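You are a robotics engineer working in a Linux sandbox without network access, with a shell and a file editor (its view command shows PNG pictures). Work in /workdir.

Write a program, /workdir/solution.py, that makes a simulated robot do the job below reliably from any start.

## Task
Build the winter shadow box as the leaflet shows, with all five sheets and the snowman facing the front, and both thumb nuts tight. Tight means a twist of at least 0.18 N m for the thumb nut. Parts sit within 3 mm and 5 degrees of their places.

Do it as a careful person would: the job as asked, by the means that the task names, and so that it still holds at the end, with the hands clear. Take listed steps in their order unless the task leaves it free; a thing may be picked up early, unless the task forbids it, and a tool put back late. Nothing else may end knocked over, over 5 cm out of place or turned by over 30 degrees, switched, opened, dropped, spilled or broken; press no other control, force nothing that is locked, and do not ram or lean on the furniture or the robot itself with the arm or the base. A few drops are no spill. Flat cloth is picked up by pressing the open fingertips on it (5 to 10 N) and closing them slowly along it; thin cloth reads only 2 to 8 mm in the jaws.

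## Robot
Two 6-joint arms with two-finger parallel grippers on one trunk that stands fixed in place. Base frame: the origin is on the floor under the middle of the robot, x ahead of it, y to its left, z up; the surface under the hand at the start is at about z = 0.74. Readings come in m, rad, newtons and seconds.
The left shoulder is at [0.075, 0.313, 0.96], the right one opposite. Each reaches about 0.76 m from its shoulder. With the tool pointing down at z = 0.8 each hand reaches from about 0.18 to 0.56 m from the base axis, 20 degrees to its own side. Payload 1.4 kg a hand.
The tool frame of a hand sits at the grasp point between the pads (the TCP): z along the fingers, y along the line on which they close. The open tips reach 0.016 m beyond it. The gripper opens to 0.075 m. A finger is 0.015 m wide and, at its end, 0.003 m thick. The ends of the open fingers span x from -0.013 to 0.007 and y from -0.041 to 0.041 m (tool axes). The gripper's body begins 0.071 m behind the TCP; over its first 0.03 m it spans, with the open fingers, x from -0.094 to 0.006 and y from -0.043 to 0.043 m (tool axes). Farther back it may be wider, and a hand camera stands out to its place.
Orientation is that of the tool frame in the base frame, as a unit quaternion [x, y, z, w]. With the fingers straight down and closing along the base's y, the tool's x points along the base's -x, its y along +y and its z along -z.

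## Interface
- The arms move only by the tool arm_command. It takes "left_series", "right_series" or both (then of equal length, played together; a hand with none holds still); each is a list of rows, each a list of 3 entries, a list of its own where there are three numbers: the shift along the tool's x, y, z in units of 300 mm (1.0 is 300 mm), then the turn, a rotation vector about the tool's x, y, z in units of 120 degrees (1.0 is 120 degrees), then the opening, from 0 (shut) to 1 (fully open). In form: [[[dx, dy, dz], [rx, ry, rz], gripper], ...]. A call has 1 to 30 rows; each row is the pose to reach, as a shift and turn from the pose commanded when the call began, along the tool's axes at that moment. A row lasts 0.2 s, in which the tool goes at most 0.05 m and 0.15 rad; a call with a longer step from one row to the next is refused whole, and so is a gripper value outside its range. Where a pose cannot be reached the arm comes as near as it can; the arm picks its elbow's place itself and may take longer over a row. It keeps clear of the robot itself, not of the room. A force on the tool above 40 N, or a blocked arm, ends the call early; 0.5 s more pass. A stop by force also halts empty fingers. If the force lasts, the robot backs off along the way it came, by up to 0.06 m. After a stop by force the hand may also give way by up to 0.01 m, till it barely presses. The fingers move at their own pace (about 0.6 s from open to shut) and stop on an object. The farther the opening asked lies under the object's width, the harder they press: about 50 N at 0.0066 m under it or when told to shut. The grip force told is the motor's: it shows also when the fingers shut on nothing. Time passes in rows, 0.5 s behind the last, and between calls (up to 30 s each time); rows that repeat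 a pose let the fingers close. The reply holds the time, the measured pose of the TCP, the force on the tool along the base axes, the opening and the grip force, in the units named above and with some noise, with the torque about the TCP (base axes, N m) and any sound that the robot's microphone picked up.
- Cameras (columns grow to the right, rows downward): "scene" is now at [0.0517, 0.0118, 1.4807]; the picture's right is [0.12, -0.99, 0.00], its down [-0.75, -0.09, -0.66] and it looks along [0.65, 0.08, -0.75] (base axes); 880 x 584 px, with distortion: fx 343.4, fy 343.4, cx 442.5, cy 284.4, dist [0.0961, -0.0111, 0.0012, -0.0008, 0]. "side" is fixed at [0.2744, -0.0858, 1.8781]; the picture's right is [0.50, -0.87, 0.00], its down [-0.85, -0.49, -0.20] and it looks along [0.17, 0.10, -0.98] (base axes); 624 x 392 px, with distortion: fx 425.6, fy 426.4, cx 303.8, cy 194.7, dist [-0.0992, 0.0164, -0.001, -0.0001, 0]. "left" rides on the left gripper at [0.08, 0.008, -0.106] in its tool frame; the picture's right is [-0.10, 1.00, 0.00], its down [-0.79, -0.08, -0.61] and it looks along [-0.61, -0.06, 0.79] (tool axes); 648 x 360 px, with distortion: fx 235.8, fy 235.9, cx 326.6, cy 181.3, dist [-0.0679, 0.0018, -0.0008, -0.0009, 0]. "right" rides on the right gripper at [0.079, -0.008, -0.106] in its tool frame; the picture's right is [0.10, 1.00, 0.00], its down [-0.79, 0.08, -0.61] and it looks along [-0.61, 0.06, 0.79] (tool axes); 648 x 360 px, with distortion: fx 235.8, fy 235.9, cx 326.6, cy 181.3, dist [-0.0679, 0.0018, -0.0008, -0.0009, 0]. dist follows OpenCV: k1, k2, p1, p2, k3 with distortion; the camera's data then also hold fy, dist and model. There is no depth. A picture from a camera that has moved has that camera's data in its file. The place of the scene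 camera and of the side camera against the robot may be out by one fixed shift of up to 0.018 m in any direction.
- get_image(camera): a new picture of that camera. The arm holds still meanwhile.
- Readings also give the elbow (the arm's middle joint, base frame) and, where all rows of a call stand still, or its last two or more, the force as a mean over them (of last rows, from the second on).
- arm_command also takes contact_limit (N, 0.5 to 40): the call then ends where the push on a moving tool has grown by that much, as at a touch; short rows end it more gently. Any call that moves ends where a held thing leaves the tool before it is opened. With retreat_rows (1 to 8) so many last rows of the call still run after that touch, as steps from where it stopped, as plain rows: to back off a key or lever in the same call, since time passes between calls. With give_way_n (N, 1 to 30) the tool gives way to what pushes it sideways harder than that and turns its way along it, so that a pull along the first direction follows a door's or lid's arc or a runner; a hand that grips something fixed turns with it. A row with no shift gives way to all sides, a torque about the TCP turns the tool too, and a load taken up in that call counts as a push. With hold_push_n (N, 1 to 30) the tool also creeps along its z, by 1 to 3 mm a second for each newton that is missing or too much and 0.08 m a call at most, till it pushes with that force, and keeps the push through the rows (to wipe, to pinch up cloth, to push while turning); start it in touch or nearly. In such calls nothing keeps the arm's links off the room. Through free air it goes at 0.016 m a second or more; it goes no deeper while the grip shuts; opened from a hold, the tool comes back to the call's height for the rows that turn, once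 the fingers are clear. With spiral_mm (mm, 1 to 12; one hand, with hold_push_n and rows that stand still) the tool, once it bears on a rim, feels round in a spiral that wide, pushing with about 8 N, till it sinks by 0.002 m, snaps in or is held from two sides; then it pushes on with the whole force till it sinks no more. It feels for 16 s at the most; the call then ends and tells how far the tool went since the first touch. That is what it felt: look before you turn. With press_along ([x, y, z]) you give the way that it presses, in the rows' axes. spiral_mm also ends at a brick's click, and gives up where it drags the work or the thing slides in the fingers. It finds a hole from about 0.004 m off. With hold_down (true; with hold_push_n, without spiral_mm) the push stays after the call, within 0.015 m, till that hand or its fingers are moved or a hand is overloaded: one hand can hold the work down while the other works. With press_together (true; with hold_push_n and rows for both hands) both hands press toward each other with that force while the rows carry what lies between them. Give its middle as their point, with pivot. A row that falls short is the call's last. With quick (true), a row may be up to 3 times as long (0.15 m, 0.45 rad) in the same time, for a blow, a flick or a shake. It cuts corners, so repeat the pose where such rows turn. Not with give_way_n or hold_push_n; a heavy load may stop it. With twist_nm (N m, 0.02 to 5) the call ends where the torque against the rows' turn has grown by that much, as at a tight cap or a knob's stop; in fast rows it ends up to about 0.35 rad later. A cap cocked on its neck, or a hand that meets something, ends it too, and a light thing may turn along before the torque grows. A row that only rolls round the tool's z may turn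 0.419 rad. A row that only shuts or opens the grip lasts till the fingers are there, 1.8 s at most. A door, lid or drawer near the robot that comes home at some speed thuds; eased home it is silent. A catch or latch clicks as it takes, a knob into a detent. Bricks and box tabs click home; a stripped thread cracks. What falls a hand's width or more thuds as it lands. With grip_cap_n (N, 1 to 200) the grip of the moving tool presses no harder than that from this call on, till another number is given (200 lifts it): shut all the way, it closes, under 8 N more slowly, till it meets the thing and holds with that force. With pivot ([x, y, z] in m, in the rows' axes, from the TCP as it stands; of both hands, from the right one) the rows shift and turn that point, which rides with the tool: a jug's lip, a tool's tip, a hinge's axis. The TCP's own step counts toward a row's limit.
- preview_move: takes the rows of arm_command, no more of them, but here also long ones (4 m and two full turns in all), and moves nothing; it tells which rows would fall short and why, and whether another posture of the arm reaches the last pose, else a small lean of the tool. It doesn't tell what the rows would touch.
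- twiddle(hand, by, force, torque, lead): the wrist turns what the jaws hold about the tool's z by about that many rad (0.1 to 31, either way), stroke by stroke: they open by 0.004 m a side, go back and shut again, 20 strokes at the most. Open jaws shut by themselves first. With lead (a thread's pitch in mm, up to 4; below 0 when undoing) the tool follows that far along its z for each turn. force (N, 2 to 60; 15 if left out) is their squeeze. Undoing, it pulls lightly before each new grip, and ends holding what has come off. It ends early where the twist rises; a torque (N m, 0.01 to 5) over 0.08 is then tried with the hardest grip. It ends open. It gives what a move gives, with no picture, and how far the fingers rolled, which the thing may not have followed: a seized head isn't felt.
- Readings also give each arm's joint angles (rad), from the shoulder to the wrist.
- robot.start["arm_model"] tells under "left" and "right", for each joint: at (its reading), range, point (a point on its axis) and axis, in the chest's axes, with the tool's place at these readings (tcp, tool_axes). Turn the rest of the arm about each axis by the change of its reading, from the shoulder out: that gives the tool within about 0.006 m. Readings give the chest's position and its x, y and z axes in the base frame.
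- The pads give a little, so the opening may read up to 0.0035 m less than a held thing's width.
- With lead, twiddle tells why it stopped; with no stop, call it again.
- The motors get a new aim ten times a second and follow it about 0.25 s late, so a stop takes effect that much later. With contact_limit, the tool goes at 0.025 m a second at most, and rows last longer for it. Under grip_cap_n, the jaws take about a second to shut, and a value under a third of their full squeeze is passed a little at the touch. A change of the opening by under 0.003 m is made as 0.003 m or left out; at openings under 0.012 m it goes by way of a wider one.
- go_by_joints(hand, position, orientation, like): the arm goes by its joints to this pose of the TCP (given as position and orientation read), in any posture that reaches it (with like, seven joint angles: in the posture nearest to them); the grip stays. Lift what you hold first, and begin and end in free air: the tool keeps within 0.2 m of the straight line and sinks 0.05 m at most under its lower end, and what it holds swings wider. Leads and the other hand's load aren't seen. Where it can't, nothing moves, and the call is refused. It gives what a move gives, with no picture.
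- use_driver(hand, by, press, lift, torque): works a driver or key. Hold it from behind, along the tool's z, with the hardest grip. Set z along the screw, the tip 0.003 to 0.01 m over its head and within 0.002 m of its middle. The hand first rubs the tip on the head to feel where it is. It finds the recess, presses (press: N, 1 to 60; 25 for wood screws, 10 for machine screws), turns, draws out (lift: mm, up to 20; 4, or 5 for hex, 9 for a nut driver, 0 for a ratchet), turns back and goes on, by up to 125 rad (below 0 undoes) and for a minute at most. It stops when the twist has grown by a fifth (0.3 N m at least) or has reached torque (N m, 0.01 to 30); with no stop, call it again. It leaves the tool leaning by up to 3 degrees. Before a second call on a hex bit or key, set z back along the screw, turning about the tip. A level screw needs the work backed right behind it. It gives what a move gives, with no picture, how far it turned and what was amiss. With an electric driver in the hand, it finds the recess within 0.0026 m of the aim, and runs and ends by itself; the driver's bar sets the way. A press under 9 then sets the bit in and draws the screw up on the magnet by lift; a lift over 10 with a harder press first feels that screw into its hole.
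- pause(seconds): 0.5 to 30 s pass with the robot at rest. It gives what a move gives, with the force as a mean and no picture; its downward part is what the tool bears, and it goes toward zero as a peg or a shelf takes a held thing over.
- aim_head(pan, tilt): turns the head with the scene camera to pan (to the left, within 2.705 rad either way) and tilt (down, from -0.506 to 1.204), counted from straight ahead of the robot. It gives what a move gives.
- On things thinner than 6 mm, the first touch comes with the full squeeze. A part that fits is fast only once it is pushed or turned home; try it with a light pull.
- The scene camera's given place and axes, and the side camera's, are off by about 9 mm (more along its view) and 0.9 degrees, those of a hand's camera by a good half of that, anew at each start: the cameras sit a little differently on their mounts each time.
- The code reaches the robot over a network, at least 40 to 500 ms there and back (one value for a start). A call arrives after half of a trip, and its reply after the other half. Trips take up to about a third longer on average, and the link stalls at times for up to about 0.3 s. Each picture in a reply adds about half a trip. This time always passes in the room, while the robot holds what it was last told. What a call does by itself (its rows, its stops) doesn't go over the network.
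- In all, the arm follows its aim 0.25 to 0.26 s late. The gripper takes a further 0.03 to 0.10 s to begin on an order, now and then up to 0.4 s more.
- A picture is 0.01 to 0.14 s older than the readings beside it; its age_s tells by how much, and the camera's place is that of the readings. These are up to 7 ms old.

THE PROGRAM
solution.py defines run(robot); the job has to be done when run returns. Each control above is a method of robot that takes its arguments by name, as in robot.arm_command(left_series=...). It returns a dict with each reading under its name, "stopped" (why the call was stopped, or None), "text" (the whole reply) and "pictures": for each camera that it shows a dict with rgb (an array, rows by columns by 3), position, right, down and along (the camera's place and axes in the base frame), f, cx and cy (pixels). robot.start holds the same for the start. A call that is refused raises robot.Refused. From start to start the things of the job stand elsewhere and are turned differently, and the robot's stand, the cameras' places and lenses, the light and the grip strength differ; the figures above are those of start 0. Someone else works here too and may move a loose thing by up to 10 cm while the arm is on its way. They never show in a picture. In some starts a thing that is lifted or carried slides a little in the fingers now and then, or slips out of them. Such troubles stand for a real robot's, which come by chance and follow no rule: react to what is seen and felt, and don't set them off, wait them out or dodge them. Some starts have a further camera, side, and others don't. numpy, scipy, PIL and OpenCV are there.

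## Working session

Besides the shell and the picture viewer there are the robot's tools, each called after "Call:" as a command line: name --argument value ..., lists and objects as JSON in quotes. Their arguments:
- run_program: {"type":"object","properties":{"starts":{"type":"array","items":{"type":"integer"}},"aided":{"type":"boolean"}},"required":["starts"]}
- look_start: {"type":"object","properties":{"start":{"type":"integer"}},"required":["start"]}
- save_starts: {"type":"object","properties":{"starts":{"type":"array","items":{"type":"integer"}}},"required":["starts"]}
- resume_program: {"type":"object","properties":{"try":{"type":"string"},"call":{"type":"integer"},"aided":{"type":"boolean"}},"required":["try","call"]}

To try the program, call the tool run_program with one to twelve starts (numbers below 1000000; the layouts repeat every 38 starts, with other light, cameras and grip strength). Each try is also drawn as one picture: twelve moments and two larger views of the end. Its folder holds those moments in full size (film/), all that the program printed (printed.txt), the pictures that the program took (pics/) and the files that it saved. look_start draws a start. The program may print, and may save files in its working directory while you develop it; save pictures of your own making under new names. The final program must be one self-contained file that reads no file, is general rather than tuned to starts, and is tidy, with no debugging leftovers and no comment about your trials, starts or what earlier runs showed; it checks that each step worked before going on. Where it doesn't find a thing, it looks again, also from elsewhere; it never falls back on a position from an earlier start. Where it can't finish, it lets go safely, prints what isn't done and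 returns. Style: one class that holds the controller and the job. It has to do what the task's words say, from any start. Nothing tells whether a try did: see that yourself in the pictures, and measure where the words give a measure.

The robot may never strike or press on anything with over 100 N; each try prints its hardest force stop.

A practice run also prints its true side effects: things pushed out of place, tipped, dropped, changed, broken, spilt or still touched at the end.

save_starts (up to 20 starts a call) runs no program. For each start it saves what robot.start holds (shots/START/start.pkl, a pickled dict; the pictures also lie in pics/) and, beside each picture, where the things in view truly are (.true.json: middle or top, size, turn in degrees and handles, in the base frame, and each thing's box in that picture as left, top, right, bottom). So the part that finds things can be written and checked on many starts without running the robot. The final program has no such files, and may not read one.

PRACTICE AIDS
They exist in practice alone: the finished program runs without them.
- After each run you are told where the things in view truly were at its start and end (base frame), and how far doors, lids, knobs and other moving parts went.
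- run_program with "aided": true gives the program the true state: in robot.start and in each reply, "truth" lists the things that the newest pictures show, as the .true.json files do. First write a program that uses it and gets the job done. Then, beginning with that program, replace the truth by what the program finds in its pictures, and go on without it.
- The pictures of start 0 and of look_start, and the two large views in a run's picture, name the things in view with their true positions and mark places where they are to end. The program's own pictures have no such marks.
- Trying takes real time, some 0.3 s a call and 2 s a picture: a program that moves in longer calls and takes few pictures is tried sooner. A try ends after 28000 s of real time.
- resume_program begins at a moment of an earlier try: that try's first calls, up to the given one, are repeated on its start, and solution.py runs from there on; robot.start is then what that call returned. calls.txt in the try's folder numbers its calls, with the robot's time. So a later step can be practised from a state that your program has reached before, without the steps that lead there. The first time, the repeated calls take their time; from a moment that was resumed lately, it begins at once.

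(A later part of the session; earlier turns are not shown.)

```bash
cd /workdir && cat src/i_handle.py
```

```text
    # ------------------------------------------------------------ picking and placing

    def grasps(self, name, at):
        """Ways to grip a thing that is at a given pose: a cost, the tool's pose, and the width between the pads."""
        part, circle_yaws, along = PARTS[name], np.arange(-12, 12) * 15 * DEG, 0.0
        if part is SHEET:
            ways = [(heading(at) + s * 90 * DEG, part.width, 0.0) for s in (1, -1)]
            pitches, along = {25: 0.0, 35: 0.1, 15: 0.2, 45: 0.5}, 0.01
        elif part is ROOF:
            ways = [(heading(at) + k * 90 * DEG, 18 * MM if k % 2 else 34.4 * MM, 0.3 * (k % 2)) for k in range(4)]
            pitches = {15: 0.0, 25: 0.05, 0: 0.1, 35: 0.3}
        elif part is NUT:
            ways, pitches = [(yaw, part.width, 0.0) for yaw in circle_yaws], {0: 0.0, 15: 0.1, 28: 0.2, 40: 0.4, 47: 0.9}
        elif lies(at):
            ways = [(heading(at, 2) + (turn + skew) * DEG, part.width + abs(skew) * 0.3 * MM, abs(skew) / 10)
                    for turn in (0, 180) for skew in (0, -20, 20)]
            pitches = dict.fromkeys((44, 36, 24, 12, 0, -15, -30), 0.0)
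        else:
            ways = [(yaw, part.width, 1.0 if part is SNOWMAN and abs(math.sin(yaw - heading(at))) > 0.85 else 0.0)
                    for yaw in circle_yaws]
            pitches = {25: 0.0, 35: 0.05, 12: 0.05, 45: 0.3, 0: 0.2}
        waist = apply(at, (0, along, part.waist))
        return [(cost + extra, pose(waist + [0, 0, 0.003 * (part is NUT and pitch > 0)], aim(yaw, pitch * DEG))
                 @ pose(-PINCH), width) for yaw, width, cost in ways for pitch, extra in pitches.items()]

    @staticmethod
    def backed(T, gap):
        """The tool pose drawn back from T, both upward and along the fingers."""
        return pose(gap * unit(np.array([0, 0, 1.0]) - T[:3, 2])) @ T

    def rate(self, hand, poses, width, solids):
        """The cost of using a hand at these poses with a thing between its pads, and the opening to use there."""
        reserve = min(self.reserve(hand, T) for T in poses)
        for gap in (0.018, 0.011) if reserve > 0 else ():
            room = self.room_at(hand, poses, width + gap, solids)
            if room > 0.0015:
                q = self.solve(hand, poses[0])
                stretch = max(0.0, 0.9 - q[2]) + 0.1 * abs(q[5]) + 0.3 * max(0.0, abs(q[4] - math.pi / 2) - 0.7)
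                return stretch + 3 * max(0.0, 0.15 - reserve) + 100 * max(0.0, 0.006 - room) + 30 * (0.018 - gap), width + gap
        return math.inf, None

    def plan(self, name, at, goals, hands=tuple(SIDE), rise=0.03, first_fit=False):
        """The cheapest way to carry a thing from a pose to one of some goals with one grip.

        A goal is a cost, a pose, and whether the thing may be turned about the upright there.
        """
        best, part = SimpleNamespace(cost=math.inf), PARTS[name]
        obstacles = self.obstacles(name)
        for (cost, T, width), hand in itertools.product(sorted(self.grasps(name, at), key=lambda g: g[0]), hands):
            if cost >= best.cost or self.reserve(hand, T) < 0:
                continue
            pick_cost, opening = None, None
            for goal_cost, goal, end in sorted(self.endings(hand, part, inv(at) @ T, goals), key=lambda e: e[0])[:12]:
                if pick_cost is None:
                    poses = [T, self.backed(T, 0.025), self.backed(T, 0.05), shifted(T, dz=0.03)]
                    pick_cost, opening = self.rate(hand, poses, width, obstacles)
                if cost + pick_cost + goal_cost >= best.cost:
                    break
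                end_cost, release = self.rate(hand, [end, self.backed(end, 0.04), shifted(end, dz=rise)],
                                              width - 0.004, obstacles)
                if cost + pick_cost + goal_cost + end_cost < best.cost:
                    best = SimpleNamespace(cost=cost + pick_cost + goal_cost + end_cost, hand=hand, grasp=inv(at) @ T,
                                           width=width, opening=opening, goal=inv(self.box) @ goal, release=release, rise=rise, final=False)
                    if first_fit:
                        return best
        return best if best.cost < math.inf else None

    def endings(self, hand, part, grasp, goals):
        """The poses of thing and tool, within a hand's reach, in which a grasp can end at the goals."""
        for cost, goal, any_turn in goals:
            R = goal[:3, :3] @ grasp[:3, :3]
            if abs(R[2, 1]) > 0.12:
                continue
            pitch = math.atan2(-R[2, 0], -R[2, 2])
            lean = 0.0 if lies(goal) else max(0.0, -34 * DEG - pitch)
            if pitch > (30 if part is NUT and goal[2, 3] > self.table + WALL_TOP else 50) * DEG or lean > 24 * DEG:
                continue
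            stance = pose((0, 0, 12.6 * MM * math.sin(lean)), rotv(-lean * R[:, 1]) @ goal[:3, :3])
            for turn in np.arange(18) * 20 * DEG if any_turn else (0.0,):
                T = pose(goal[:3, 3], rz(turn)) @ stance
                if self.reserve(hand, T @ grasp) > 0:
                    askew = abs(wrap(heading(T) - math.pi)) if part is SNOWMAN and self.face_known else 0.0
                    yield cost + 3 * lean + 0.1 * abs(self.solve(hand, T @ grasp)[5]) + 0.5 * askew, T, T @ grasp

    def take(self, name, plan):
        """Grips a thing as planned, looking at it on the way, and lifts it."""
        hand, part = plan.hand, PARTS[name]
        self.park(OTHER[hand])
        self.grip(hand, plan.opening)
        expected = self.where(name)
        self.travel(hand, self.backed(expected @ plan.grasp, 0.05))
        for gap in (0.022, 0.0):
            view = self.snap(hand)
            if not self.refit(name, view):
                raise Moved(name)
            change = untwist(inv(expected) @ self.where(name))
            if np.linalg.norm(change[:3]) > 0.009 or np.linalg.norm(change[3:]) > 0.2:
                raise Moved()
            goal = self.level(self.where(name) @ plan.grasp, expected @ plan.grasp)
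            self.approach(hand, self.backed(goal, gap), 0.0023 + gap / 4)
        print("DBG at grasp", untwist(inv(goal) @ self.tool(hand))*1000)
        width = self.grip(hand, 0.0, 50)
        print("DBG gripped", width, untwist(inv(goal) @ self.tool(hand))*1000)
        if not plan.width - 0.0037 < width < plan.width + 0.003 and not (name in FIGURES and 0.02 < width < 0.033):
            self.grip(hand, plan.opening)
            self.straight(hand, self.backed(goal, 0.05))
            raise Moved(name)
        grip = inv(self.tool(hand)) @ self.where(name)
        grip[1, 3] -= apply(grip, (0, 0, part.waist))[1] if part is not SHEET else 0
        plan.origin, self.arms[hand].plan = self.things[name].pose, plan
        self.put(name, self.tool(hand) @ grip, hand)
        if not part.own:
            self.refit_held(name, self.snap(hand), resting=True)
        self.straight(hand, shifted(self.tool(hand), dz=0.03), 0.006)

    def approach(self, hand, goal, tolerance):
        """Moves the fingers forward to a pose; where they end beside it, draws them back and comes again."""
        aimed = goal
        for _ in range(3):
            self.straight(hand, aimed, 0.006)
            miss = apply(goal, PINCH) - apply(self.tool(hand), PINCH)
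            print("DBG approach", miss*1000)
            if np.linalg.norm(miss * [1, 1, 0.6]) < tolerance:
                return
            aimed = pose(0.4 * miss) @ aimed
            self.straight(hand, self.backed(aimed, 0.02), 0.008)
        self.straight(hand, aimed, 0.006)

    @staticmethod
    def level(T, planned):
        """T with the planned tilt: turned from the plan about the upright alone."""
        turn = heading(T, 1) - heading(planned, 1)
        return pose(apply(T, PINCH), rz(turn) @ planned[:3, :3]) @ pose(-PINCH)

    def fetch(self, name, make_plan):
        """Takes a thing in hand by a plan that is made anew whenever the thing turns out to be elsewhere."""
        for _ in range(6):
            plan = make_plan()
            if plan is None:
                raise Trouble(f"no hand can carry the {name} from where it is")
            print("DBG plan", name, round(plan.cost,2), plan.hand, round(plan.opening,3), plan.goal[:3,3]*1000, dbg_angles(self.where(name) @ plan.grasp), dbg_angles(plan.goal @ plan.grasp))
            try:
                self.take(name, plan)
                return plan
            except Moved as moved:
                if moved.args:
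                    self.find(name)
                    self.examine(name)
        raise Trouble(f"the {name} cannot be gripped")

    def tool_over(self, name, plan, height):
        """The tool pose that holds a thing at some height over its goal."""
        part, grip, goal = PARTS[name], self.things[name].pose, self.box @ plan.goal
        if not part.own and not (name == "snowman" and plan.final):
            goal = closest_twin(part, goal, goal @ plan.grasp @ grip)
        return shifted(goal, dz=height) @ inv(grip)

    def hover(self, name, plan, height, exact=True):
        """Carries a held thing to a small height over its goal, and looks how it sits in the hand."""
        hand = plan.hand
        self.travel(hand, self.tool_over(name, plan, plan.rise))
        view = self.snap(hand)
        self.sight_box(view)
        view.pose = self.tool(hand) @ self.eye(hand)
        from_head = [self.overview()] if name in SLOTS else []
        self.refit_held(name, view, *(other for other in from_head if other.anchored))
        self.straight(hand, self.tool_over(name, plan, height), 0.005)
        if exact:
            self.settle(hand, self.tool_over(name, plan, height), self.things[name].pose[:3, 3])
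        print("DBG hover", untwist(inv(self.box @ plan.goal) @ self.where(name))*1000)

    def lower(self, name, plan, height, force, step=0.004):
        """Lowers a held thing to some height over its goal. Tells how far above that it has stopped."""
        self.straight(plan.hand, self.tool_over(name, plan, height), step, force=[0, 0, -force])
        print("DBG lowered", untwist(inv(self.box @ plan.goal) @ self.where(name))*1000)
        return self.where(name)[2, 3] - (self.box @ plan.goal)[2, 3] - height

    def rest_and_measure(self, name, plan, spots):
        """Rests a held thing on the freest of some spots, where a picture shows exactly how it sits in the hand."""
        hand, obstacles = plan.hand, self.obstacles(name)
        trials = [SimpleNamespace(**{**vars(plan), "goal": spot}) for spot in spots]
        trial = max(trials, key=lambda trial: self.room_at(
            hand, [self.tool_over(name, trial, height) for height in (0, plan.rise)], self.opening(hand), obstacles))
        self.hover(name, trial, 0.008, exact=False)
        self.lower(name, trial, -0.003, 1.0)
        view = self.snap(hand)
        self.sight_box(view)
        self.put(name, self.grounded(PARTS[name], self.where(name), view.pose[:3, 3]), hand)
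        self.refit_held(name, view, resting=True)
        self.straight(hand, self.tool_over(name, trial, plan.rise), 0.006)

    def insert(self, name, plan, above, below, tolerance):
        """Lowers a held thing between two heights over its seat; while it stops too high, tries again a little aside."""
        goal = plan.goal
        for radius, angle in [(0, 0)] * 2 + [(0.9 * math.sqrt(k), 2.4 * k) for k in range(1, 20)]:
            plan.goal = shifted(goal, radius * MM * math.cos(angle), radius * MM * math.sin(angle))
            self.hover(name, plan, above)
            if self.lower(name, plan, below, 2.5) < tolerance and (name not in FIGURES or self.hangs_upright(name)):
                plan.goal = goal
                return
            self.straight(plan.hand, shifted(self.tool(plan.hand), dz=above - below), 0.005)
        raise Trouble(f"the {name} does not go into its place")

    def hangs_upright(self, name):
        """Looks whether a held thing has not been tipped in the fingers."""
        self.refit_held(name, self.snap(self.things[name].hand))
        return self.where(name)[2, 2] > math.cos(9 * DEG)

    def let_go(self, hand, opening, back=0.045):
        name, here = self.held(hand), self.tool(hand)
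        self.straight(hand, here)
        if name:
            self.put(name, self.where(name))
        self.grip(hand, opening)
        self.straight(hand, self.backed(here, back), 0.008)

    def free_spots(self, name):
        """Places on the board with room round them, each with a cost."""
        solids = self.solids(name, fixed=FRAME_SOLIDS[1:])
        places = [(x, y) for x in range(-96, 30, 15) for y in (131, *range(-340, -130, 15))] + [(-98, 0)]
        spots = []
        for x, y in places:
            T = self.box @ pose((x * MM, y * MM, BOARD_TOP))
            gap = distance(apply(T, [(0, 0, 0.005), (0, 0, 0.02)]), 0.0, solids)
            if gap > 0.036 and (name in NUTS or y):
                spots.append((20 * max(0.0, 0.07 - gap) + np.linalg.norm(T[:2, 3] - self.where(name)[:2, 3]), T))
        spaced = []
        for cost, T in sorted(spots, key=lambda spot: spot[0]):
            if all(np.linalg.norm(T - other) > 0.03 for _, other in spaced):
                spaced.append((cost, T))
        return spaced

    def plan_aside(self, name, good=lambda T: True):
        """A plan that stands a thing on a free spot that is good; failing that, one that lays it down handier."""
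        at, part, spots = self.where(name), PARTS[name], self.free_spots(name)
        plans = (self.plan(name, at, [(cost, T, True)]) for cost, T in spots if good(T))
        best = min(itertools.islice(filter(None, plans), 3), key=lambda plan: plan.cost, default=None)
        if best or not lies(at):
            return best
        for (_, spot), turn in itertools.product(spots, (150, 180, 120, 210, 240)):
            T = shifted(spot, dz=part.lying[1]) @ pose(R=rz(turn * DEG - heading(at, 2)) @ at[:3, :3])
            T = T @ pose((0, 0, -part.height / 2))
            if distance(solid_points(moved_solids(T, part.solids)), 0.0, self.solids(name, fixed=FRAME_SOLIDS)) > 0.015:
                plan = self.plan(name, at, [(0.0, T, False)])
                if plan and self.plan(name, T, [(0.0, spot, True)], first_fit=True):
                    return plan
        return None

    def set_aside(self, name, plan):
        """Puts a held thing down at its plan's goal, and looks how it has come to rest."""
        self.hover(name, plan, 0.008, exact=False)
        self.lower(name, plan, 0.0, 1.0)
        self.let_go(plan.hand, plan.release)
        if not lies(plan.goal):
            self.put(name, self.box @ pose((*plan.goal[:2, 3], BOARD_TOP), rz(heading(plan.goal))))
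        self.examine(name)

    def bring(self, name, seats, rise):
        """Takes a thing in a grip that serves for one of its seats, first putting it aside as often as that needs.

        The seats are poses against the box.
        """
        def to_seat(at, first_fit=False):
            goals = [(0.0, self.box @ seat, name != "snowman" and not PARTS[name].own) for seat in seats]
            return self.plan(name, at, goals, rise=rise, first_fit=first_fit)

        def make_plan():
            plan = None if lies(self.where(name)) else to_seat(self.where(name))
            if plan:
                plan.final = True
            return plan or self.plan_aside(name, lambda T: to_seat(T @ pose(R=rz(math.pi)), True))

        for _ in range(5):
            plan = self.fetch(name, make_plan)
            if plan.final:
                return plan
            self.set_aside(name, plan)
        raise Trouble(f"the {name} cannot be brought into a grip that serves")
```

```bash
cd /workdir && cat src/j_job.py
```

```text
    # ------------------------------------------------------------ the job

    def prepare(self):
        """Finds the box and all parts, and calibrates both arms against the box."""
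        for hand in SIDE:
            self.park(hand)
        for pan in (0.0, -0.3, 0.3):
            self.note(self.robot.aim_head(pan=pan, tilt=1.0))
            view = self.snap("scene")
            if self.find_box(view) and self.sight_box(view) and self.find_sheets(view):
                break
        else:
            raise Trouble("the box and its sheets are nowhere to be seen")
        self.back = self.box[0, 3] + BOARD_HIGH[0]
        for name in ("roof", *FIGURES, *NUTS):
            self.find_in(view, name)
        for hand, s in SIDE.items():
            self.grip(hand, JAW)
            calibrated = self.calibrate_eye(hand)
            seen = 0
            for yaw, elevation, reach in ((20, 50, 0.33), (60, 60, 0.3), (-10, 35, 0.3), (35, 70, 0.28), (80, 45, 0.3),
                                          (10, 55, 0.27), (45, 40, 0.27)):
                view = self.look_at(hand, apply(self.box, (-0.01, 0, 0.05)), -s * yaw * DEG, elevation * DEG, reach)
                seen += self.sight_box(view, search=seen < 2)
                calibrated = calibrated or self.calibrate_eye(hand)
                if seen == 5:
                    break
            if seen < 3 or not calibrated:
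                raise Trouble(f"the {hand} hand's camera cannot be calibrated")
            self.park(hand)
        self.back = self.box[0, 3] + BOARD_HIGH[0] + 0.01
        self.home_of_box = self.box
        missing = [name for name in PARTS if name not in self.things]
        if missing:
            self.find(*missing)

    def haul(self, starts, goals, press):
        """Slides the board with both hands, which go level from their starts to their goals and press down a little."""
        ways = {hand: apply(goals[hand], PINCH) - apply(starts[hand], PINCH) for hand in SIDE}
        steps = math.ceil(max(map(np.linalg.norm, ways.values())) / 0.012)
        force = {hand: 3.5 * unit(way) - [0, 0, press] for hand, way in ways.items()}
        for k in itertools.chain(range(1, steps + 1), [steps] * 8):
            poses = {hand: [pose(way * share / steps) @ starts[hand] for share in (k - 0.5, k)] for hand, way in ways.items()}
            self.drive({hand: [self.solve(hand, T) for T in poses[hand]] for hand in SIDE},
                       {hand: [force[hand]] * 2 for hand in SIDE})
            misses = {hand: apply(poses[hand][1], PINCH) - apply(self.tool(hand), PINCH) for hand in SIDE}
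            print("DBG haul", k, [(m*1000).round(1).tolist() for m in misses.values()], [f.round(1).tolist() for f in force.values()]) if k % 4 == 0 or k == steps else 0
            for hand, miss in misses.items():
                force[hand] = np.clip(force[hand] + miss * [80, 60, 0], -16, 16)
            if k == steps and all(misses[hand] @ unit(ways[hand]) < 0.002 for hand in SIDE):
                break
        self.drive({hand: [self.joints(hand)] * 2 for hand in SIDE})

    def find_board_again(self, expected):
        """After the board has been slid to about a known pose, withdraws the hands and has them look where it is."""
        self.state[48:] = *expected[:2, 3], heading(expected)
        self.loosen_box(0.005, 0.02)
        for hand in SIDE:
            self.straight(hand, self.within_reach(hand, shifted(self.tool(hand), dx=-0.01, dz=0.11)))
            self.park(hand)
        for hand, s in SIDE.items():
            for yaw in (20, 60):
                view = self.look_at(hand, apply(self.box, (0, 0, 0.06)), -s * yaw * DEG, 60 * DEG, 0.27, PARTS)
                self.sight_box(view, search=True)
            self.park(hand)

    def draw_board_near(self):
        """Pulls the board, by the frame's walls, to where the hands reach all of the box from above."""
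        shift = WORK_X - self.box[0, 3]
        for hand in SIDE:
            self.park(hand)
        for hand, T in self.wall_grips().items():
            self.grip(hand, 0.042)
            self.travel(hand, shifted(T, dx=-0.035, dz=0.015))
            self.sight_box(self.snap(hand))
            self.straight(hand, T)
        print("DBG walls", [self.grip(hand, 0.0, 40) for hand in SIDE])
        before = {hand: self.tool(hand) for hand in SIDE}
        self.haul(before, {hand: shifted(T, dx=shift) for hand, T in before.items()}, 2.0)
        slid = np.mean([apply(self.tool(hand), PINCH) - apply(before[hand], PINCH) for hand in SIDE], 0)
        for hand in SIDE:
            self.grip(hand, 0.042)
        self.find_board_again(shifted(self.box, *slid[:2]))
        self.find("roof", *FIGURES, *NUTS)

    def wall_grips(self):
        return {hand: self.box @ pose((WALL_FRONT + 0.014, s * WALL_MIDDLE, 0.05), aim(0, 42 * DEG)) @ pose(-PINCH)
                for hand, s in SIDE.items()}

    def hinders_pull(self, name):
        """Whether a loose thing would be swept along, might topple off the board, or is in the hands' way."""
        T, part = self.where(name), PARTS[name]
        solids, x, y = moved_solids(T, part.solids), *apply(inv(self.box), T[:3, 3])[:2]
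        if lies(T) or x < BOARD_LOW[0] + 0.011 or y < BOARD_LOW[1] + 0.011:
            movers = moved_solids(self.box, BOARD_SOLIDS[:1]) + moved_solids(self.where("roof"), ROOF.solids)
            points = solid_points(solids)
            if any(distance(points + [way, 0, 0], 0.0, movers) < 0.015
                   for way in np.linspace(0, self.box[0, 3] - WORK_X, 12)):
                return True
        return any(self.clearance(hand, self.solve(hand, shifted(grip, dx=dx, dz=dz)), 0.042, solids) < 0.008
                   for hand, grip in self.wall_grips().items() for dx, dz in ((0, 0), (-0.035, 0.015)))

    def clear_the_way(self):
        for _ in range(8):
            name = next((name for name in FIGURES + NUTS if self.hinders_pull(name)), None)
            if name is None:
                return
            self.examine(name)
            self.set_aside(name, self.fetch(name, lambda: self.plan_aside(name)))
        raise Trouble("the way for the board cannot be cleared")

    def edge_pushes(self, box):
        """The tool poses in which the shut fingertips bear on the board's front edge."""
        return {hand: box @ pose((BOARD_LOW[0] - 0.003, s * 0.18, 0.0045), ry(-5 * DEG) @ aim(-s * 90 * DEG))
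                @ pose((0, 0, -0.016)) for hand, s in SIDE.items()}

    def push_board_back(self):
        """Pushes the board, by its front edge, to where it was found."""
        for _ in range(3):
            if self.home_of_box[0, 3] - self.box[0, 3] < 0.004:
                return
            starts = {hand: shifted(T, dx=-0.006) for hand, T in self.edge_pushes(self.box).items()}
            for hand, T in starts.items():
                self.grip(hand, 0.0, 20)
                self.travel(hand, shifted(T, dx=-0.004, dz=0.03))
                self.straight(hand, T, 0.006)
            self.haul(starts, self.edge_pushes(shifted(self.home_of_box, dx=0.003)), 0.5)
            for hand in SIDE:
                self.straight(hand, shifted(self.tool(hand), dx=-0.008))
            self.find_board_again(self.home_of_box)
            print("DBG pushed", untwist(inv(self.home_of_box) @ self.box)*1000)

    def sits(self, name):
        """Whether a part's noted pose is that of its seat."""
        T, seat = self.things[name].pose, SEATS[name][0]
        turn = wrap(heading(T) - heading(seat)) if name == "snowman" else 0.0
        print("DBG sits", name, (T[:3, 3] - seat[:3, 3])*1000, round(turn/DEG,1), self.dbg_error(name))
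        return np.linalg.norm(T[:3, 3] - seat[:3, 3]) < 0.0045 and abs(turn) < 3 * DEG and not lies(T)

    def figure_sits(self, name):
        self.face_known = self.face_known and name != "snowman"
        for yaw in (0, 25, -25):
            if self.inspect(name, yaw * DEG, 40 * DEG) and (name != "snowman" or self.face_known):
                return self.sits(name)
        return False

    def fit_figure(self, name):
        self.examine(name)
        plan = self.bring(name, SEATS[name], 0.03)
        self.insert(name, plan, 0.011, 0.001, 0.003)
        self.lower(name, plan, 0.0, 2.0)
        self.let_go(plan.hand, plan.release)
        return self.figure_sits(name)

    def fit_sheet(self, name):
        plan = self.bring(name, SEATS[name], 0.118)
        self.straight(plan.hand, self.within_reach(plan.hand, shifted(self.tool(plan.hand), dz=0.1)))
        self.insert(name, plan, 0.107, 0.085, 0.006)
        if all(self.lower(name, plan, 0.0, force, 0.008) > 0.004 for force in (3.0, 7.0, 12.0)):
            raise Trouble(f"the {name} sheet sticks in its slot")
        self.let_go(plan.hand, 0.012)
        self.put(name, self.box @ SEATS[name][0])
        view = self.snap(plan.hand)
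        self.sight_box(view)
        seated = self.refit(name, view) and self.sits(name)
        if seated:
            self.put(name, self.box @ SEATS[name][0])
        return seated

    def roof_sits(self):
        """Measures how the roof lies on the frame, which the sightings of the box rely on from then on."""
        self.roof_known = False
        self.roof_known = any(self.inspect("roof", yaw * DEG, 45 * DEG, 0.26) and self.sits("roof") for yaw in (0, 25))
        return self.roof_known

    def fit_roof(self, name):
        plan = self.bring(name, SEATS[name], 0.04)
        self.insert(name, plan, 0.023, 0.008, 0.004)
        if all(self.lower(name, plan, 0.0, force) > 0.003 for force in (3.0, 7.0, 12.0)):
            raise Trouble("the roof sticks on the studs")
        self.let_go(plan.hand, plan.release)
        return self.roof_sits()

    def on_stud(self, name):
        return np.linalg.norm(self.things[name].pose[:3, 3] - SEATS[name][0][:3, 3]) < 0.011

    def height_on_stud(self, name):
        """Looks from the side how far over the roof a nut sits on its stud; it is endless if the nut is not there."""
        for yaw in (None, 0.0):
            view, seat = self.close_view(name, yaw, 30 * DEG), self.box @ SEATS[name][0]
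            fit = max((fit_pose([view], NUT.outline, shifted(seat, dz=up), [0.0007, 0.0007, 0.004, 0.02, 0.02, 1e-4],
                                self.solids(name), reaches=(5, 4, 3, 2, 2)) for up in (0, PERCH)),
                      key=lambda fit: fit.match)
            offset = fit.pose[:3, 3] - seat[:3, 3]
            print("DBG on stud", round(fit.match, 2), fit.count, offset*1000, self.dbg_error(name, fit.pose))
            if fit.match > 0.65 and np.linalg.norm(offset[:2]) < 0.004:
                return offset[2]
        return math.inf

    def fit_nut(self, name):
        """Sets a nut over its stud, where it sinks as far as the thread, and screws it down."""
        if not self.on_stud(name):
            self.examine(name)
        if not self.on_stud(name):
            plan = self.bring(name, SEATS[name], 0.028)
            inward = -np.sign(plan.goal[1, 3])
            self.rest_and_measure(name, plan, [shifted(plan.goal, x * MM, inward * y * MM)
                                               for x, y in ((-18, 22), (18, 22), (0, 28), (-28, 4), (28, 4))])
            self.insert(name, plan, 0.0145, PERCH - 0.001, 0.0034)
            self.let_go(plan.hand, plan.release)
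        self.put(name, self.box @ shifted(SEATS[name][0], dz=PERCH))
        if self.height_on_stud(name) == math.inf:
            self.find(name)
            return False
        self.screw_down(name)
        self.roof_sits()
        return self.height_on_stud(name) < PERCH / 2

    def over_stud(self, name, height, yaw):
        """The upright tool pose that grips a nut which is at some height on its stud."""
        return pose(apply(self.box @ SEATS[name][0], (0, 0, height + 0.0105)), aim(yaw)) @ pose(-PINCH)

    def stroke_range(self, name, hand):
        """The yaws from which and to which a hand can turn a nut clockwise in one go."""
        reached = [min(self.reserve(hand, self.over_stud(name, height, yaw)) for height in (0, 0.008)) > 0.02
                   for yaw in STROKE_YAWS]
        runs = [[yaw for yaw, _ in run] for good, run in itertools.groupby(zip(STROKE_YAWS, reached), lambda pair: pair[1])
                if good]
        run = max(runs, key=len, default=[0.0])
        spare = max(0.0, run[-1] - run[0] - 3.7) / 2
        return run[-1] - spare, run[0] + spare

    def roll(self, hand, name, height, start, end, push=0.0, **options):
        """Turns a hand about a stud. Tells whether it came to the end."""
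        yaws = np.linspace(start, end, 1 + math.ceil(abs(end - start) / 0.135))
        path = [self.solve(hand, self.over_stud(name, height, yaw)) for yaw in (*yaws[1:], end)]
        return self.drive({hand: path}, {hand: [np.array([0, 0, -push])] * len(path)}, **options)

    def yaw(self, hand, near_to):
        return near_to + wrap(heading(self.tool(hand), 1) - math.pi / 2 - near_to)

    def screw_down(self, name):
        """Turns a nut down its thread, stroke by stroke, and tightens it."""
        hand = max(SIDE, key=lambda hand: np.subtract(*self.stroke_range(name, hand))
                   + SIDE[hand] * (self.box @ SEATS[name][0])[1, 3])
        (start, end), height = self.stroke_range(name, hand), PERCH
        print("DBG strokes", hand, round(start/DEG), round(end/DEG))
        if start - end < 1.0:
            raise Trouble(f"no hand can turn the {name}")
        self.park(OTHER[hand])
        self.grip(hand, 0.044)
        self.travel(hand, self.within_reach(hand, self.over_stud(name, height + 0.025, start)))
        self.sight_box(self.snap(hand))
        self.straight(hand, self.over_stud(name, height, start), 0.006)
        tight = False
        for _ in range(math.ceil(60 / (start - end))):
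            if not 0.02 < self.grip(hand, 0.0) < 0.028:
                break
            free = self.roll(hand, name, height, start, end, 1.5, twist_nm=0.25)
            print("DBG stroke", free, self.reading[hand + "_ft_torque"], self.reading[hand + "_ft_force"], round(self.opening(hand),4), untwist(inv(self.over_stud(name, height, end)) @ self.tool(hand))[:3]*1000)
            if not free or self.reading[hand + "_ft_torque"][2] > 0.2:
                tight = self.tighten(hand, name, height, end)
            yaw = self.yaw(hand, (start + end) / 2)
            height = max(0.0, height - THREAD_PITCH * (start - yaw) / (2 * math.pi))
            self.straight(hand, self.tool(hand))
            self.grip(hand, 0.04)
            if tight:
                break
            self.roll(hand, name, height, yaw, start)
        self.grip(hand, 0.044)
        self.put(name, self.box @ shifted(SEATS[name][0], dz=0.0 if tight else PERCH))
        self.straight(hand, self.within_reach(hand, shifted(self.tool(hand), dz=0.03)), 0.006)
        if not tight:
            raise Trouble(f"the {name} does not come tight")

    def tighten(self, hand, name, height, end):
        """Turns a gripped nut on in small steps, as far as the stroke's end. Tells whether it is tight.

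        The torque that is read includes the wrist's friction; the pads slip at about 0.55 N m.
        """
        yaw, torques = self.yaw(hand, end + 1.8), [0.0]
        while len(torques) < 16 and yaw > end - 0.03 and min(torques[-2:]) < 0.4:
            yaw -= 3 * DEG
            self.roll(hand, name, height, yaw + 3 * DEG, yaw, 1.5)
            torques.append(self.reading[hand + "_ft_torque"][2])
        print("DBG torques", torques)
        return sorted(torques + [0.0])[-2] > (0.33 if len(torques) == 16 else 0.399)

    def complete(self, name):
        """Puts a part in its place, and again if it slips from the hand or is seen not to sit right."""
        for _ in range(4):
            try:
                if (self.fit_figure if name in FIGURES else self.fit_sheet if name in SLOTS
                        else self.fit_nut if name in NUTS else self.fit_roof)(name):
                    self.done.append(name)
                    return
            except Dropped:
                self.find(name)
        raise Trouble(f"the {name} does not stay in its place")

    def put_back(self, hand):
        """Returns what a hand holds to where it was taken from."""
        name, plan = self.held(hand), self.arms[hand].plan
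        plan.goal, plan.rise, plan.final = plan.origin, 0.03, False
        self.hover(name, plan, 0.018, exact=False)
        self.lower(name, plan, 0.0, 1.5)
        self.let_go(hand, plan.opening)

    def attempt(self, step, *arguments):
        """Runs a step. Tells whether it came to its end, and says why if not."""
        try:
            step(*arguments)
            return True
        except (Trouble, self.robot.Refused) as trouble:
            print(f"{step.__name__.replace('_', ' ')} failed: {trouble}")
            traceback.print_exc(file=__import__("sys").stdout)  # DBG
            return False

    def build(self):
        self.prepare()
        self.mark("prepared")  # DBG
        self.clear_the_way()
        self.mark("cleared")  # DBG
        self.draw_board_near()
        self.mark("pulled")  # DBG
        for name in SEATS:
            self.complete(name)
            self.mark(name)  # DBG

    def check_figures(self):
        for name in FIGURES:
            if name in self.done and not self.figure_sits(name):
                self.done.remove(name)
                self.complete(name)

    def work(self):
        self.attempt(self.build)
        for hand in filter(self.held, SIDE):
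            self.attempt(self.put_back, hand)
        if self.home_of_box is not None:
            self.attempt(self.push_board_back)
            self.attempt(self.check_figures)
        for hand in SIDE:
            self.attempt(self.park, hand)
        missing = [name for name in SEATS if name not in self.done]
        print("Not done: " + ", ".join(missing) if missing else "The shadow box is built and both nuts are tight.")
```

```bash
cd /workdir && cat src/g_find.py src/f_look.py
```

```text
    # ------------------------------------------------------------ finding things

    def find_box(self, view):
        """Searches a whole view for the box, by the board's colour and then by the edges."""
        maps, guess = colour_maps(view), pose((0.5, 0.0, self.table))
        for span, count, turn in ((0.3, 31, 0.12), (0.03, 13, 0.025)):
            poses = scatter(guess[:3, 3], span, count, [rz(k * turn) @ guess[:3, :3] for k in range(-5, 6)])
            guess = poses[paint_scores(view, maps, BOX_PAINT, poses).argmax()]
        best = fit_box(view, guess, moved_solids(guess, FRAME_SOLIDS + BOARD_SOLIDS), 0.07)
        if best.match < 0.55 or best.count < 200:
            return False
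        self.state[48:] = *best.pose[:2, 3], heading(best.pose)
        self.doubt[48:], self.doubt[:, 48:] = 0, 0
        self.loosen_box(0.02, 0.03)
        return True

    def ground(self, points, radius, on_roof):
        """The height of what lies under each point; not a number where a step is too near to stand on."""
        x, y = apply(inv(self.box), points)[..., :2].T
        height = np.full(np.shape(x), np.nan if on_roof else 0.0)
        for _, low, high in (ROOF_PLACE,) if on_roof else (BOARD_SOLIDS[0], FRAME_SOLIDS[0]):
            out = np.maximum(np.maximum(low[0] - x, x - high[0]), np.maximum(low[1] - y, y - high[1]))
            height = np.where(out < 0.002, high[2], np.where(out < radius, np.nan, height))
        return self.table + height

    def seek(self, view, part, allowed):
        """Poses at which a part's colours show in a view, the best first; allowed(points) bounds the search."""
        maps, found, spots = colour_maps(view), [], []
        key = next(iter(part.paint))
        middle = np.mean(part.paint[key][:, :3], 0)
        stances = [([np.eye(3)], 0.0)]
        if part.lying:
            stances.append(([rz(a * DEG) @ ry(part.lying[0]) for a in range(0, 360, 15)], part.lying[1]))
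        pixels = peaks(maps[key], 0.004 * view.focus[0] / (view.pose[2, 3] - self.table), 0.08, 60)
        for pixel, on_roof in itertools.product(pixels, {False, "roof" in self.done}):
            spot = at_height(view, pixel, self.table + (ROOF_TOP if on_roof else BOARD_TOP) + middle[2])
            if not allowed(spot[None])[0] or any(np.linalg.norm(spot - other) < 0.015 for other in spots):
                continue
            spots.append(spot)
            for turns, lift in stances:
                poses = np.vstack([scatter(spot - R @ middle, 0.02, 11, [R]) for R in turns])
                for _ in range(2):
                    poses[:, 2, 3] = lift + self.ground(poses[:, :3, 3] + poses[:, :3, 2] * part.waist, 0.008, on_roof)
                    real, poses = np.isfinite(poses[:, 2, 3]), np.nan_to_num(poses)
                    scores = paint_scores(view, maps, part.paint, poses) * (real & allowed(poses[:, :3, 3]))
                    best = poses[scores.argmax()]
                    poses = scatter(best[:3, 3], 0.004, 9, [rz(a * DEG) @ best[:3, :3] for a in (0, -4, 4, -8, 8)])
                if scores.max() > 0.4:
                    found.append(SimpleNamespace(colour=scores.max(), pose=best))
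        return sorted(found, key=lambda hit: -hit.colour)

    def spot(self, view, part, allowed, solids):
        """Like seek, with each pose fitted to the edges and rated by both."""
        hits = self.seek(view, part, allowed)[:6]
        for hit in hits:
            turns = range(0, 180, 12) if part is ROOF else (0,)
            fit = max((self.fit_resting([view], part, hit.pose @ pose(R=rz(a * DEG)), solids) for a in turns),
                      key=lambda fit: fit.match)
            shown = fit.count / len(part.outline(apply(inv(fit.pose), view.pose[:3, 3])))
            hit.pose, hit.match, hit.merit = fit.pose, fit.match, fit.match * hit.colour * min(1.0, 2 * shown)
            hit.shown = shown  # DBG
        return sorted(hits, key=lambda hit: -hit.merit)

    @staticmethod
    def fit_resting(views, part, T, solids):
        """Fits a part that rests on something, and so keeps its height and its stance."""
        up = 0.0025 if views[0].camera in SIDE else 0.001
        if part is ROOF:
            doubt, searches = [0.004, 0.004, up, 0.005, 0.005, 0.2], [(8, 6, 4, 3, 2, 2)]
        elif part is SHEET:
            doubt, searches = [0.002, 0.008, up, 0.003, 0.03, 0.01], [(6, 4, 3, 2, 2), (3, 2, 2)]
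        else:
            doubt = [up, 0.004, 0.004, 0.2, 0.02, 1e-4] if lies(T) else [0.004, 0.004, up, 0.005, 0.005, 1e-4]
            searches = [(9, 7, 5, 3, 2, 2), (5, 4, 3, 2, 2), (2, 2, 2, 2)]
        return max((fit_pose(views, part.outline, T, doubt, solids, part.own, reaches) for reaches in searches),
                   key=lambda fit: fit.match)

    def in_reach_zone(self, points):
        """Where loose things may be: on the table in front of the leaflet, but not among the sheets in the rack."""
        x, y, _ = apply(inv(self.box), points).T
        rack = (np.abs(y - RAILS_Y) < 0.09) & (x > RAILS_X[0] - 0.02) & (x < BOARD_HIGH[0])
        return (points[:, 0] > 0.16) & (points[:, 0] < self.back) & (np.abs(y) < 0.6) & ~rack

    def unclaimed(self, name):
        """A test for the places at which a thing may be: not where another thing or a ring is known to be."""
        others = self.things.keys() - {name}
        solids = [piece for other in others for piece in moved_solids(self.where(other), PARTS[other].solids)]
        if name in NUTS:
            solids.append(solid((-20, -20, 0), (20, 20, 30), self.box @ pose(np.r_[RINGS["fir"], 0])))

        def allowed(points):
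            good = self.in_reach_zone(points)
            for frame, low, high in solids:
                local = apply(inv(frame), np.c_[points[:, :2], np.full(len(points), frame[2, 3] + 0.004)])
                gap = np.linalg.norm(np.maximum(np.maximum(low - local, local - high), 0), axis=1)
                good &= (gap > 0.006) | (points[:, 2] > apply(frame, [low, high])[:, 2].max() - 0.002)
            return good

        return allowed

    def overview(self, pan=0.0):
        """A picture from the head, with its pose corrected by the box."""
        if abs(self.reading["head pan, tilt"][0] - pan) + abs(self.reading["head pan, tilt"][1] - 1.0) > 0.03:
            self.note(self.robot.aim_head(pan=pan, tilt=1.0))
        view = self.snap("scene")
        view.anchored = self.sight_box(view)
        return view

    def find_sheets(self, view):
        """Tells the sheets in the rails apart by the colour of their top bars."""
        maps, names = colour_maps(view), list(SLOTS)
        places = [self.box @ pose((x, RAILS_Y, BOARD_TOP)) for x in RAILS_X]
        bars = [project(view, apply(T, line((-2, -55, 94), (-2, 55, 94), 20)[:, :3])) for T in places]
        shares = np.array([[lookup(view, maps[SHEET_COLOURS[name]], bar).mean() for bar in bars] for name in names])
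        rails = list(max(itertools.permutations(range(5)), key=lambda order: shares[range(5), order].sum()))
        print("DBG sheets", rails, shares[range(5), rails])
        if shares[range(5), rails].min() < 0.25:
            return False
        for name, rail in zip(names, rails):
            self.put(name, places[rail])
        return True

    def find_in(self, view, name):
        """Looks for a loose thing anywhere in a view, and notes its place if it shows clearly."""
        hits = self.spot(view, PARTS[name], self.unclaimed(name), self.solids(name))
        print("DBG find", name, view.camera, [(round(h.colour,2), round(h.match,2), round(h.shown,2), lies(h.pose)) for h in hits[:3]])
        if name in NUTS and name in self.things:
            hits.sort(key=lambda hit: (hit.merit < 0.6, np.linalg.norm(hit.pose[:3, 3] - self.where(name)[:3, 3])))
        if not hits or hits[0].merit < (0.34 if name in FIGURES else 0.6):
            return False
        self.put(name, hits[0].pose)
        if name == "snowman":
            self.face_known = False
        return True

    def find(self, *names):
        """Finds loose things: from the head as it is, then with the hands out of the way, then with the hands."""
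        missing = list(names)

        def search(view):
            missing[:] = [name for name in missing if not self.find_in(view, name)]
            return not missing

        if search(self.overview()):
            return
        for hand in SIDE:
            self.park(hand)
        if search(self.overview(-0.25)):
            return
        for hand, y, turn in (("right", -0.2, 0), ("right", -0.16, 40), ("right", -0.42, 0), ("left", 0.05, -30),
                              ("left", 0.25, 0)):
            view = self.look_at(hand, apply(self.box, (-0.06, y, 0.03)), turn * DEG, 65 * DEG, 0.3)
            self.sight_box(view)
            self.park(hand)
            if search(view):
                return
        raise Trouble(f"the {missing[0]} is nowhere to be seen")

    def refit(self, name, view):
        """Corrects a resting thing's pose by a close view. Tells whether it still is about where it was."""
        part, T, solids = PARTS[name], self.where(name), self.solids(name)
        fit = self.fit_resting([view], part, T, solids)
        if fit.match < 0.75 and part is not SHEET:
            free = self.unclaimed(name)
            hits = self.spot(view, part, lambda at: free(at) & (np.linalg.norm(at - T[:3, 3], axis=1) < 0.06), solids)
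            if hits and hits[0].match > fit.match + 0.03:
                fit = SimpleNamespace(pose=closest_twin(part, hits[0].pose, T), match=hits[0].match, count=fit.count)
        print("DBG refit", name, round(fit.match,2), fit.count, (fit.pose[:3,3]-T[:3,3])*1000, self.dbg_error(name, fit.pose))
        if fit.match < 0.6 or fit.count < 25:
            return False
        self.put(name, self.grounded(part, fit.pose, view.pose[:3, 3]))
        return True

    def grounded(self, part, T, eye):
        """T moved along the line of sight to the nearest height at which the part can rest."""
        lift = part.lying[1] if part.lying and lies(T) else 0.0
        drop = min(self.table + lift + np.array([0, BOARD_TOP, FLOOR_TOP, WALL_TOP, ROOF_TOP, THREAD_TOP]) - T[2, 3], key=abs)
        sight = apply(T, (0, 0, part.waist)) - eye
        return pose(sight * drop / sight[2]) @ T if abs(drop) < 0.0045 else T

    def refit_held(self, name, *views, resting=False):
        """Corrects a held thing's pose in the hand.

        One view hardly tells how far off a small thing is. While it rests on something, its height settles that;
        in the air it is taken to stay as it is, or else to have slid downward.
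        """
        part, T, hand = PARTS[name], self.where(name), self.things[name].hand
        tool, solids = self.tool(hand), self.solids(name)
        pinch = pose(apply(tool, PINCH), rz(heading(tool, 1) - math.pi / 2))
        back = inv(pinch) @ T
        level, upright = (0.003, 0.003) if part.own else (0.003, 0.0002) if resting else (0.0006, 0.003)
        spin = 0.01 if part.own else 0.03

        def outline(eye):
            return moved(back, part.outline(apply(inv(back), eye)))

        fit = max((fit_pose(views, outline, pinch @ pose(R=ry(turn)), [level, 0.001, upright, spin, 0.1, spin],
                            solids, moved_solids(back, part.own), reaches)
                   for turn in (0, -0.1, 0.1) for reaches in ((8, 6, 4, 3, 2, 2), (3, 2, 2))), key=lambda fit: fit.match)
        change = untwist(inv(pinch) @ fit.pose)
        print("DBG held", name, "resting" if resting else "", round(fit.match,2), fit.count, change*1000, self.dbg_error(name, fit.pose @ back))
        if fit.match < 0.6 or fit.count < 20:
            return False
        if part is not NUT or resting or np.linalg.norm(change * [1, 1, 1, 0, 0.02, 0]) > 0.0015:
            self.put(name, fit.pose @ back, hand)
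        return True

    def read_face(self, view):
        """Turns the snowman's noted pose to where its nose points. Tells how far that is from facing the camera."""
        T, turns = self.where("snowman"), np.arange(360) * DEG
        eye = apply(inv(T), view.pose[:3, 3])
        red, green, _ = np.log(cv2.GaussianBlur(view.rgb.astype(np.float32), (0, 0), 0.7) + 10).transpose(2, 0, 1)
        disc = cv2.getStructuringElement(cv2.MORPH_ELLIPSE, (int(0.006 * view.focus[0] / np.linalg.norm(eye)) | 1,) * 2)
        merits = []
        for dots, image in ((NOSE, red - green), (BUTTON, -green)):
            points = np.vstack([dots @ rz(turn).T for turn in turns])
            shown = ~SNOWMAN.hidden(points * [1.05, 1.05, 1], eye) & in_sight(view, apply(T, points))
            pixels = project(view, apply(T, points)).astype(np.float32)
            values = cv2.remap(cv2.morphologyEx(image, cv2.MORPH_TOPHAT, disc), pixels[None], None, cv2.INTER_CUBIC)
            merits.append((values[0] * shown).reshape(360, -1).mean(1))
        best = merits[0].argmax()
        print("DBG face", merits[0].max().round(2), best, merits[1].argmax(), merits[1].max().round(2))
        if merits[0][best] < 0.08:
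            return math.inf
        around = np.arange(best - 20, best + 21)
        merit = (merits[0] + 0.5 * merits[1])[around % 360]
        turn = np.average(around, weights=np.maximum(merit - 0.6 * merit.max(), 0)) * DEG
        self.put("snowman", T @ pose(R=rz(turn)), self.things["snowman"].hand)
        self.face_known = True
        print("DBG face turn", round(wrap(turn)/DEG,1), self.dbg_error("snowman"))
        return abs(wrap(math.atan2(eye[1], eye[0]) - turn))

    def close_view(self, name, yaw=None, elevation=55 * DEG, reach=0.17):
        """A picture of a thing from close by, taken with the nearer hand."""
        point = apply(self.where(name), (0, 0, PARTS[name].waist))
        hand = "left" if point[1] > 0.1 else "right"
        self.park(OTHER[hand])
        self.grip(hand, JAW)
        if yaw is None:
            yaw = math.atan2(point[1] - SIDE[hand] * SHOULDER[1], point[0])
        view = self.look_at(hand, point, yaw, elevation, reach, (name,))
        self.sight_box(view)
        return view

    def inspect(self, name, *viewpoint):
        """Looks at a thing from close by. Tells whether it was where it should be."""
        view = self.close_view(name, *viewpoint)
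        found = self.refit(name, view)
        if found and name == "snowman":
            self.read_face(view)
        return found

    def examine(self, name):
        """Makes sure of a loose thing's pose, and of where the snowman faces."""
        for yaw in (None, 70 * DEG, -70 * DEG, 30 * DEG, -30 * DEG):
            if not self.inspect(name, yaw):
                self.find(name)
            elif name != "snowman" or self.face_known or lies(self.where(name)):
                return
        raise Trouble(f"the {name} cannot be made out")
    # ------------------------------------------------------------ looking

    def view_of(self, camera, picture):
        """A view whose pose is calibrated, and in which the robot's own parts are marked."""
        view = make_view(picture)
        view.camera = camera
        if camera in SIDE:
            view.pose = self.tool(camera) @ self.eye(camera)
        self.mark_robot(view)
        return view

    def mark_robot(self, view):
        view.covered[:] = 0
        for hand in SIDE:
            T, own = self.tool(hand), hand == view.camera
            for block in hand_blocks(hand, self.opening(hand))[:9 if own else None]:
                cover(view, apply(T, spread(block, 0.03)), 3 if own else 5)
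            if not own:
                joints = apply(self.mount(hand), skeleton(hand, self.joints(hand))[1])
                cube = 0.04 * np.array(list(itertools.product((-1, 1), repeat=3)))
                for a, b in zip(joints[1:4], joints[2:5]):
                    cover(view, np.vstack([a + cube, b + cube]), 2)

    def snap(self, camera):
        return self.view_of(camera, self.robot.get_image(camera=camera)["pictures"][camera])

    def calibrate_eye(self, hand):
        """Finds how the camera sits on its hand, from the outline of the open fingers."""
        view, outline = self.snap(hand), finger_outline(self.opening(hand))
        view.covered[:] = 0
        tool = self.tool(hand)
        fits = [fit_pose([view], lambda eye: outline, tool @ pose(np.array(shift) * 4 * MM), [0.012] * 3 + [0.02] * 3,
                         reaches=(10, 7, 5, 3, 2, 2)) for shift in itertools.product((-1, 1), repeat=3)]
        best = max(fits, key=lambda fit: fit.match)
        if best.match < 0.8:
            return False
        seen = inv(view.pose) @ best.pose

        def measure():
            eye, slope = self.eye(hand), np.zeros((6, len(self.state)))
            slope[:3, BLOCK[hand] + 18:BLOCK[hand] + 21] = -eye[:3, :3]
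            slope[:, BLOCK[hand] + 21:BLOCK[hand] + 24] = -jacobian(np.eye(4), eye[:3, 3], eye[:3, :3].T)
            return untwist(eye @ seen), slope

        self.learn(measure, 3 * np.linalg.inv(best.information + np.eye(6)))
        return True

    def sight_box(self, view, search=False):
        """Finds the box in a view and corrects the view's pose by it; a hand's view also teaches the calibration."""
        box, solids = self.box, self.solids()
        for span in (0.07,) if view.camera not in SIDE else (0.15,) if search else (0.0, 0.03):
            fit = fit_box(view, box, solids, span, self.things["roof"].pose if self.roof_known else None)
            print('DBG sight', view.camera, span, round(fit.match,2), fit.count, untwist(inv(box) @ fit.pose)*1000)
            if fit.count < 90:
                return False
            if fit.match > (0.68 if self.roof_known else 0.74):
                break
        else:
            return False
        seen = inv(view.pose) @ fit.pose
        view.pose = box @ inv(seen)
        if view.camera in SIDE:
            def measure():
                expected, slope = self.box_in_camera(view.camera)
                return untwist(inv(expected) @ seen), slope

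            self.loosen_box(0.2 * MM, 0.5e-3)
            noise = 2 * np.linalg.inv(fit.information + np.eye(6)) + np.diag([0.5 * MM] * 3 + [0.002] * 3) ** 2
            self.learn(measure, noise)
            view.pose = self.box @ inv(seen)
        return True
```

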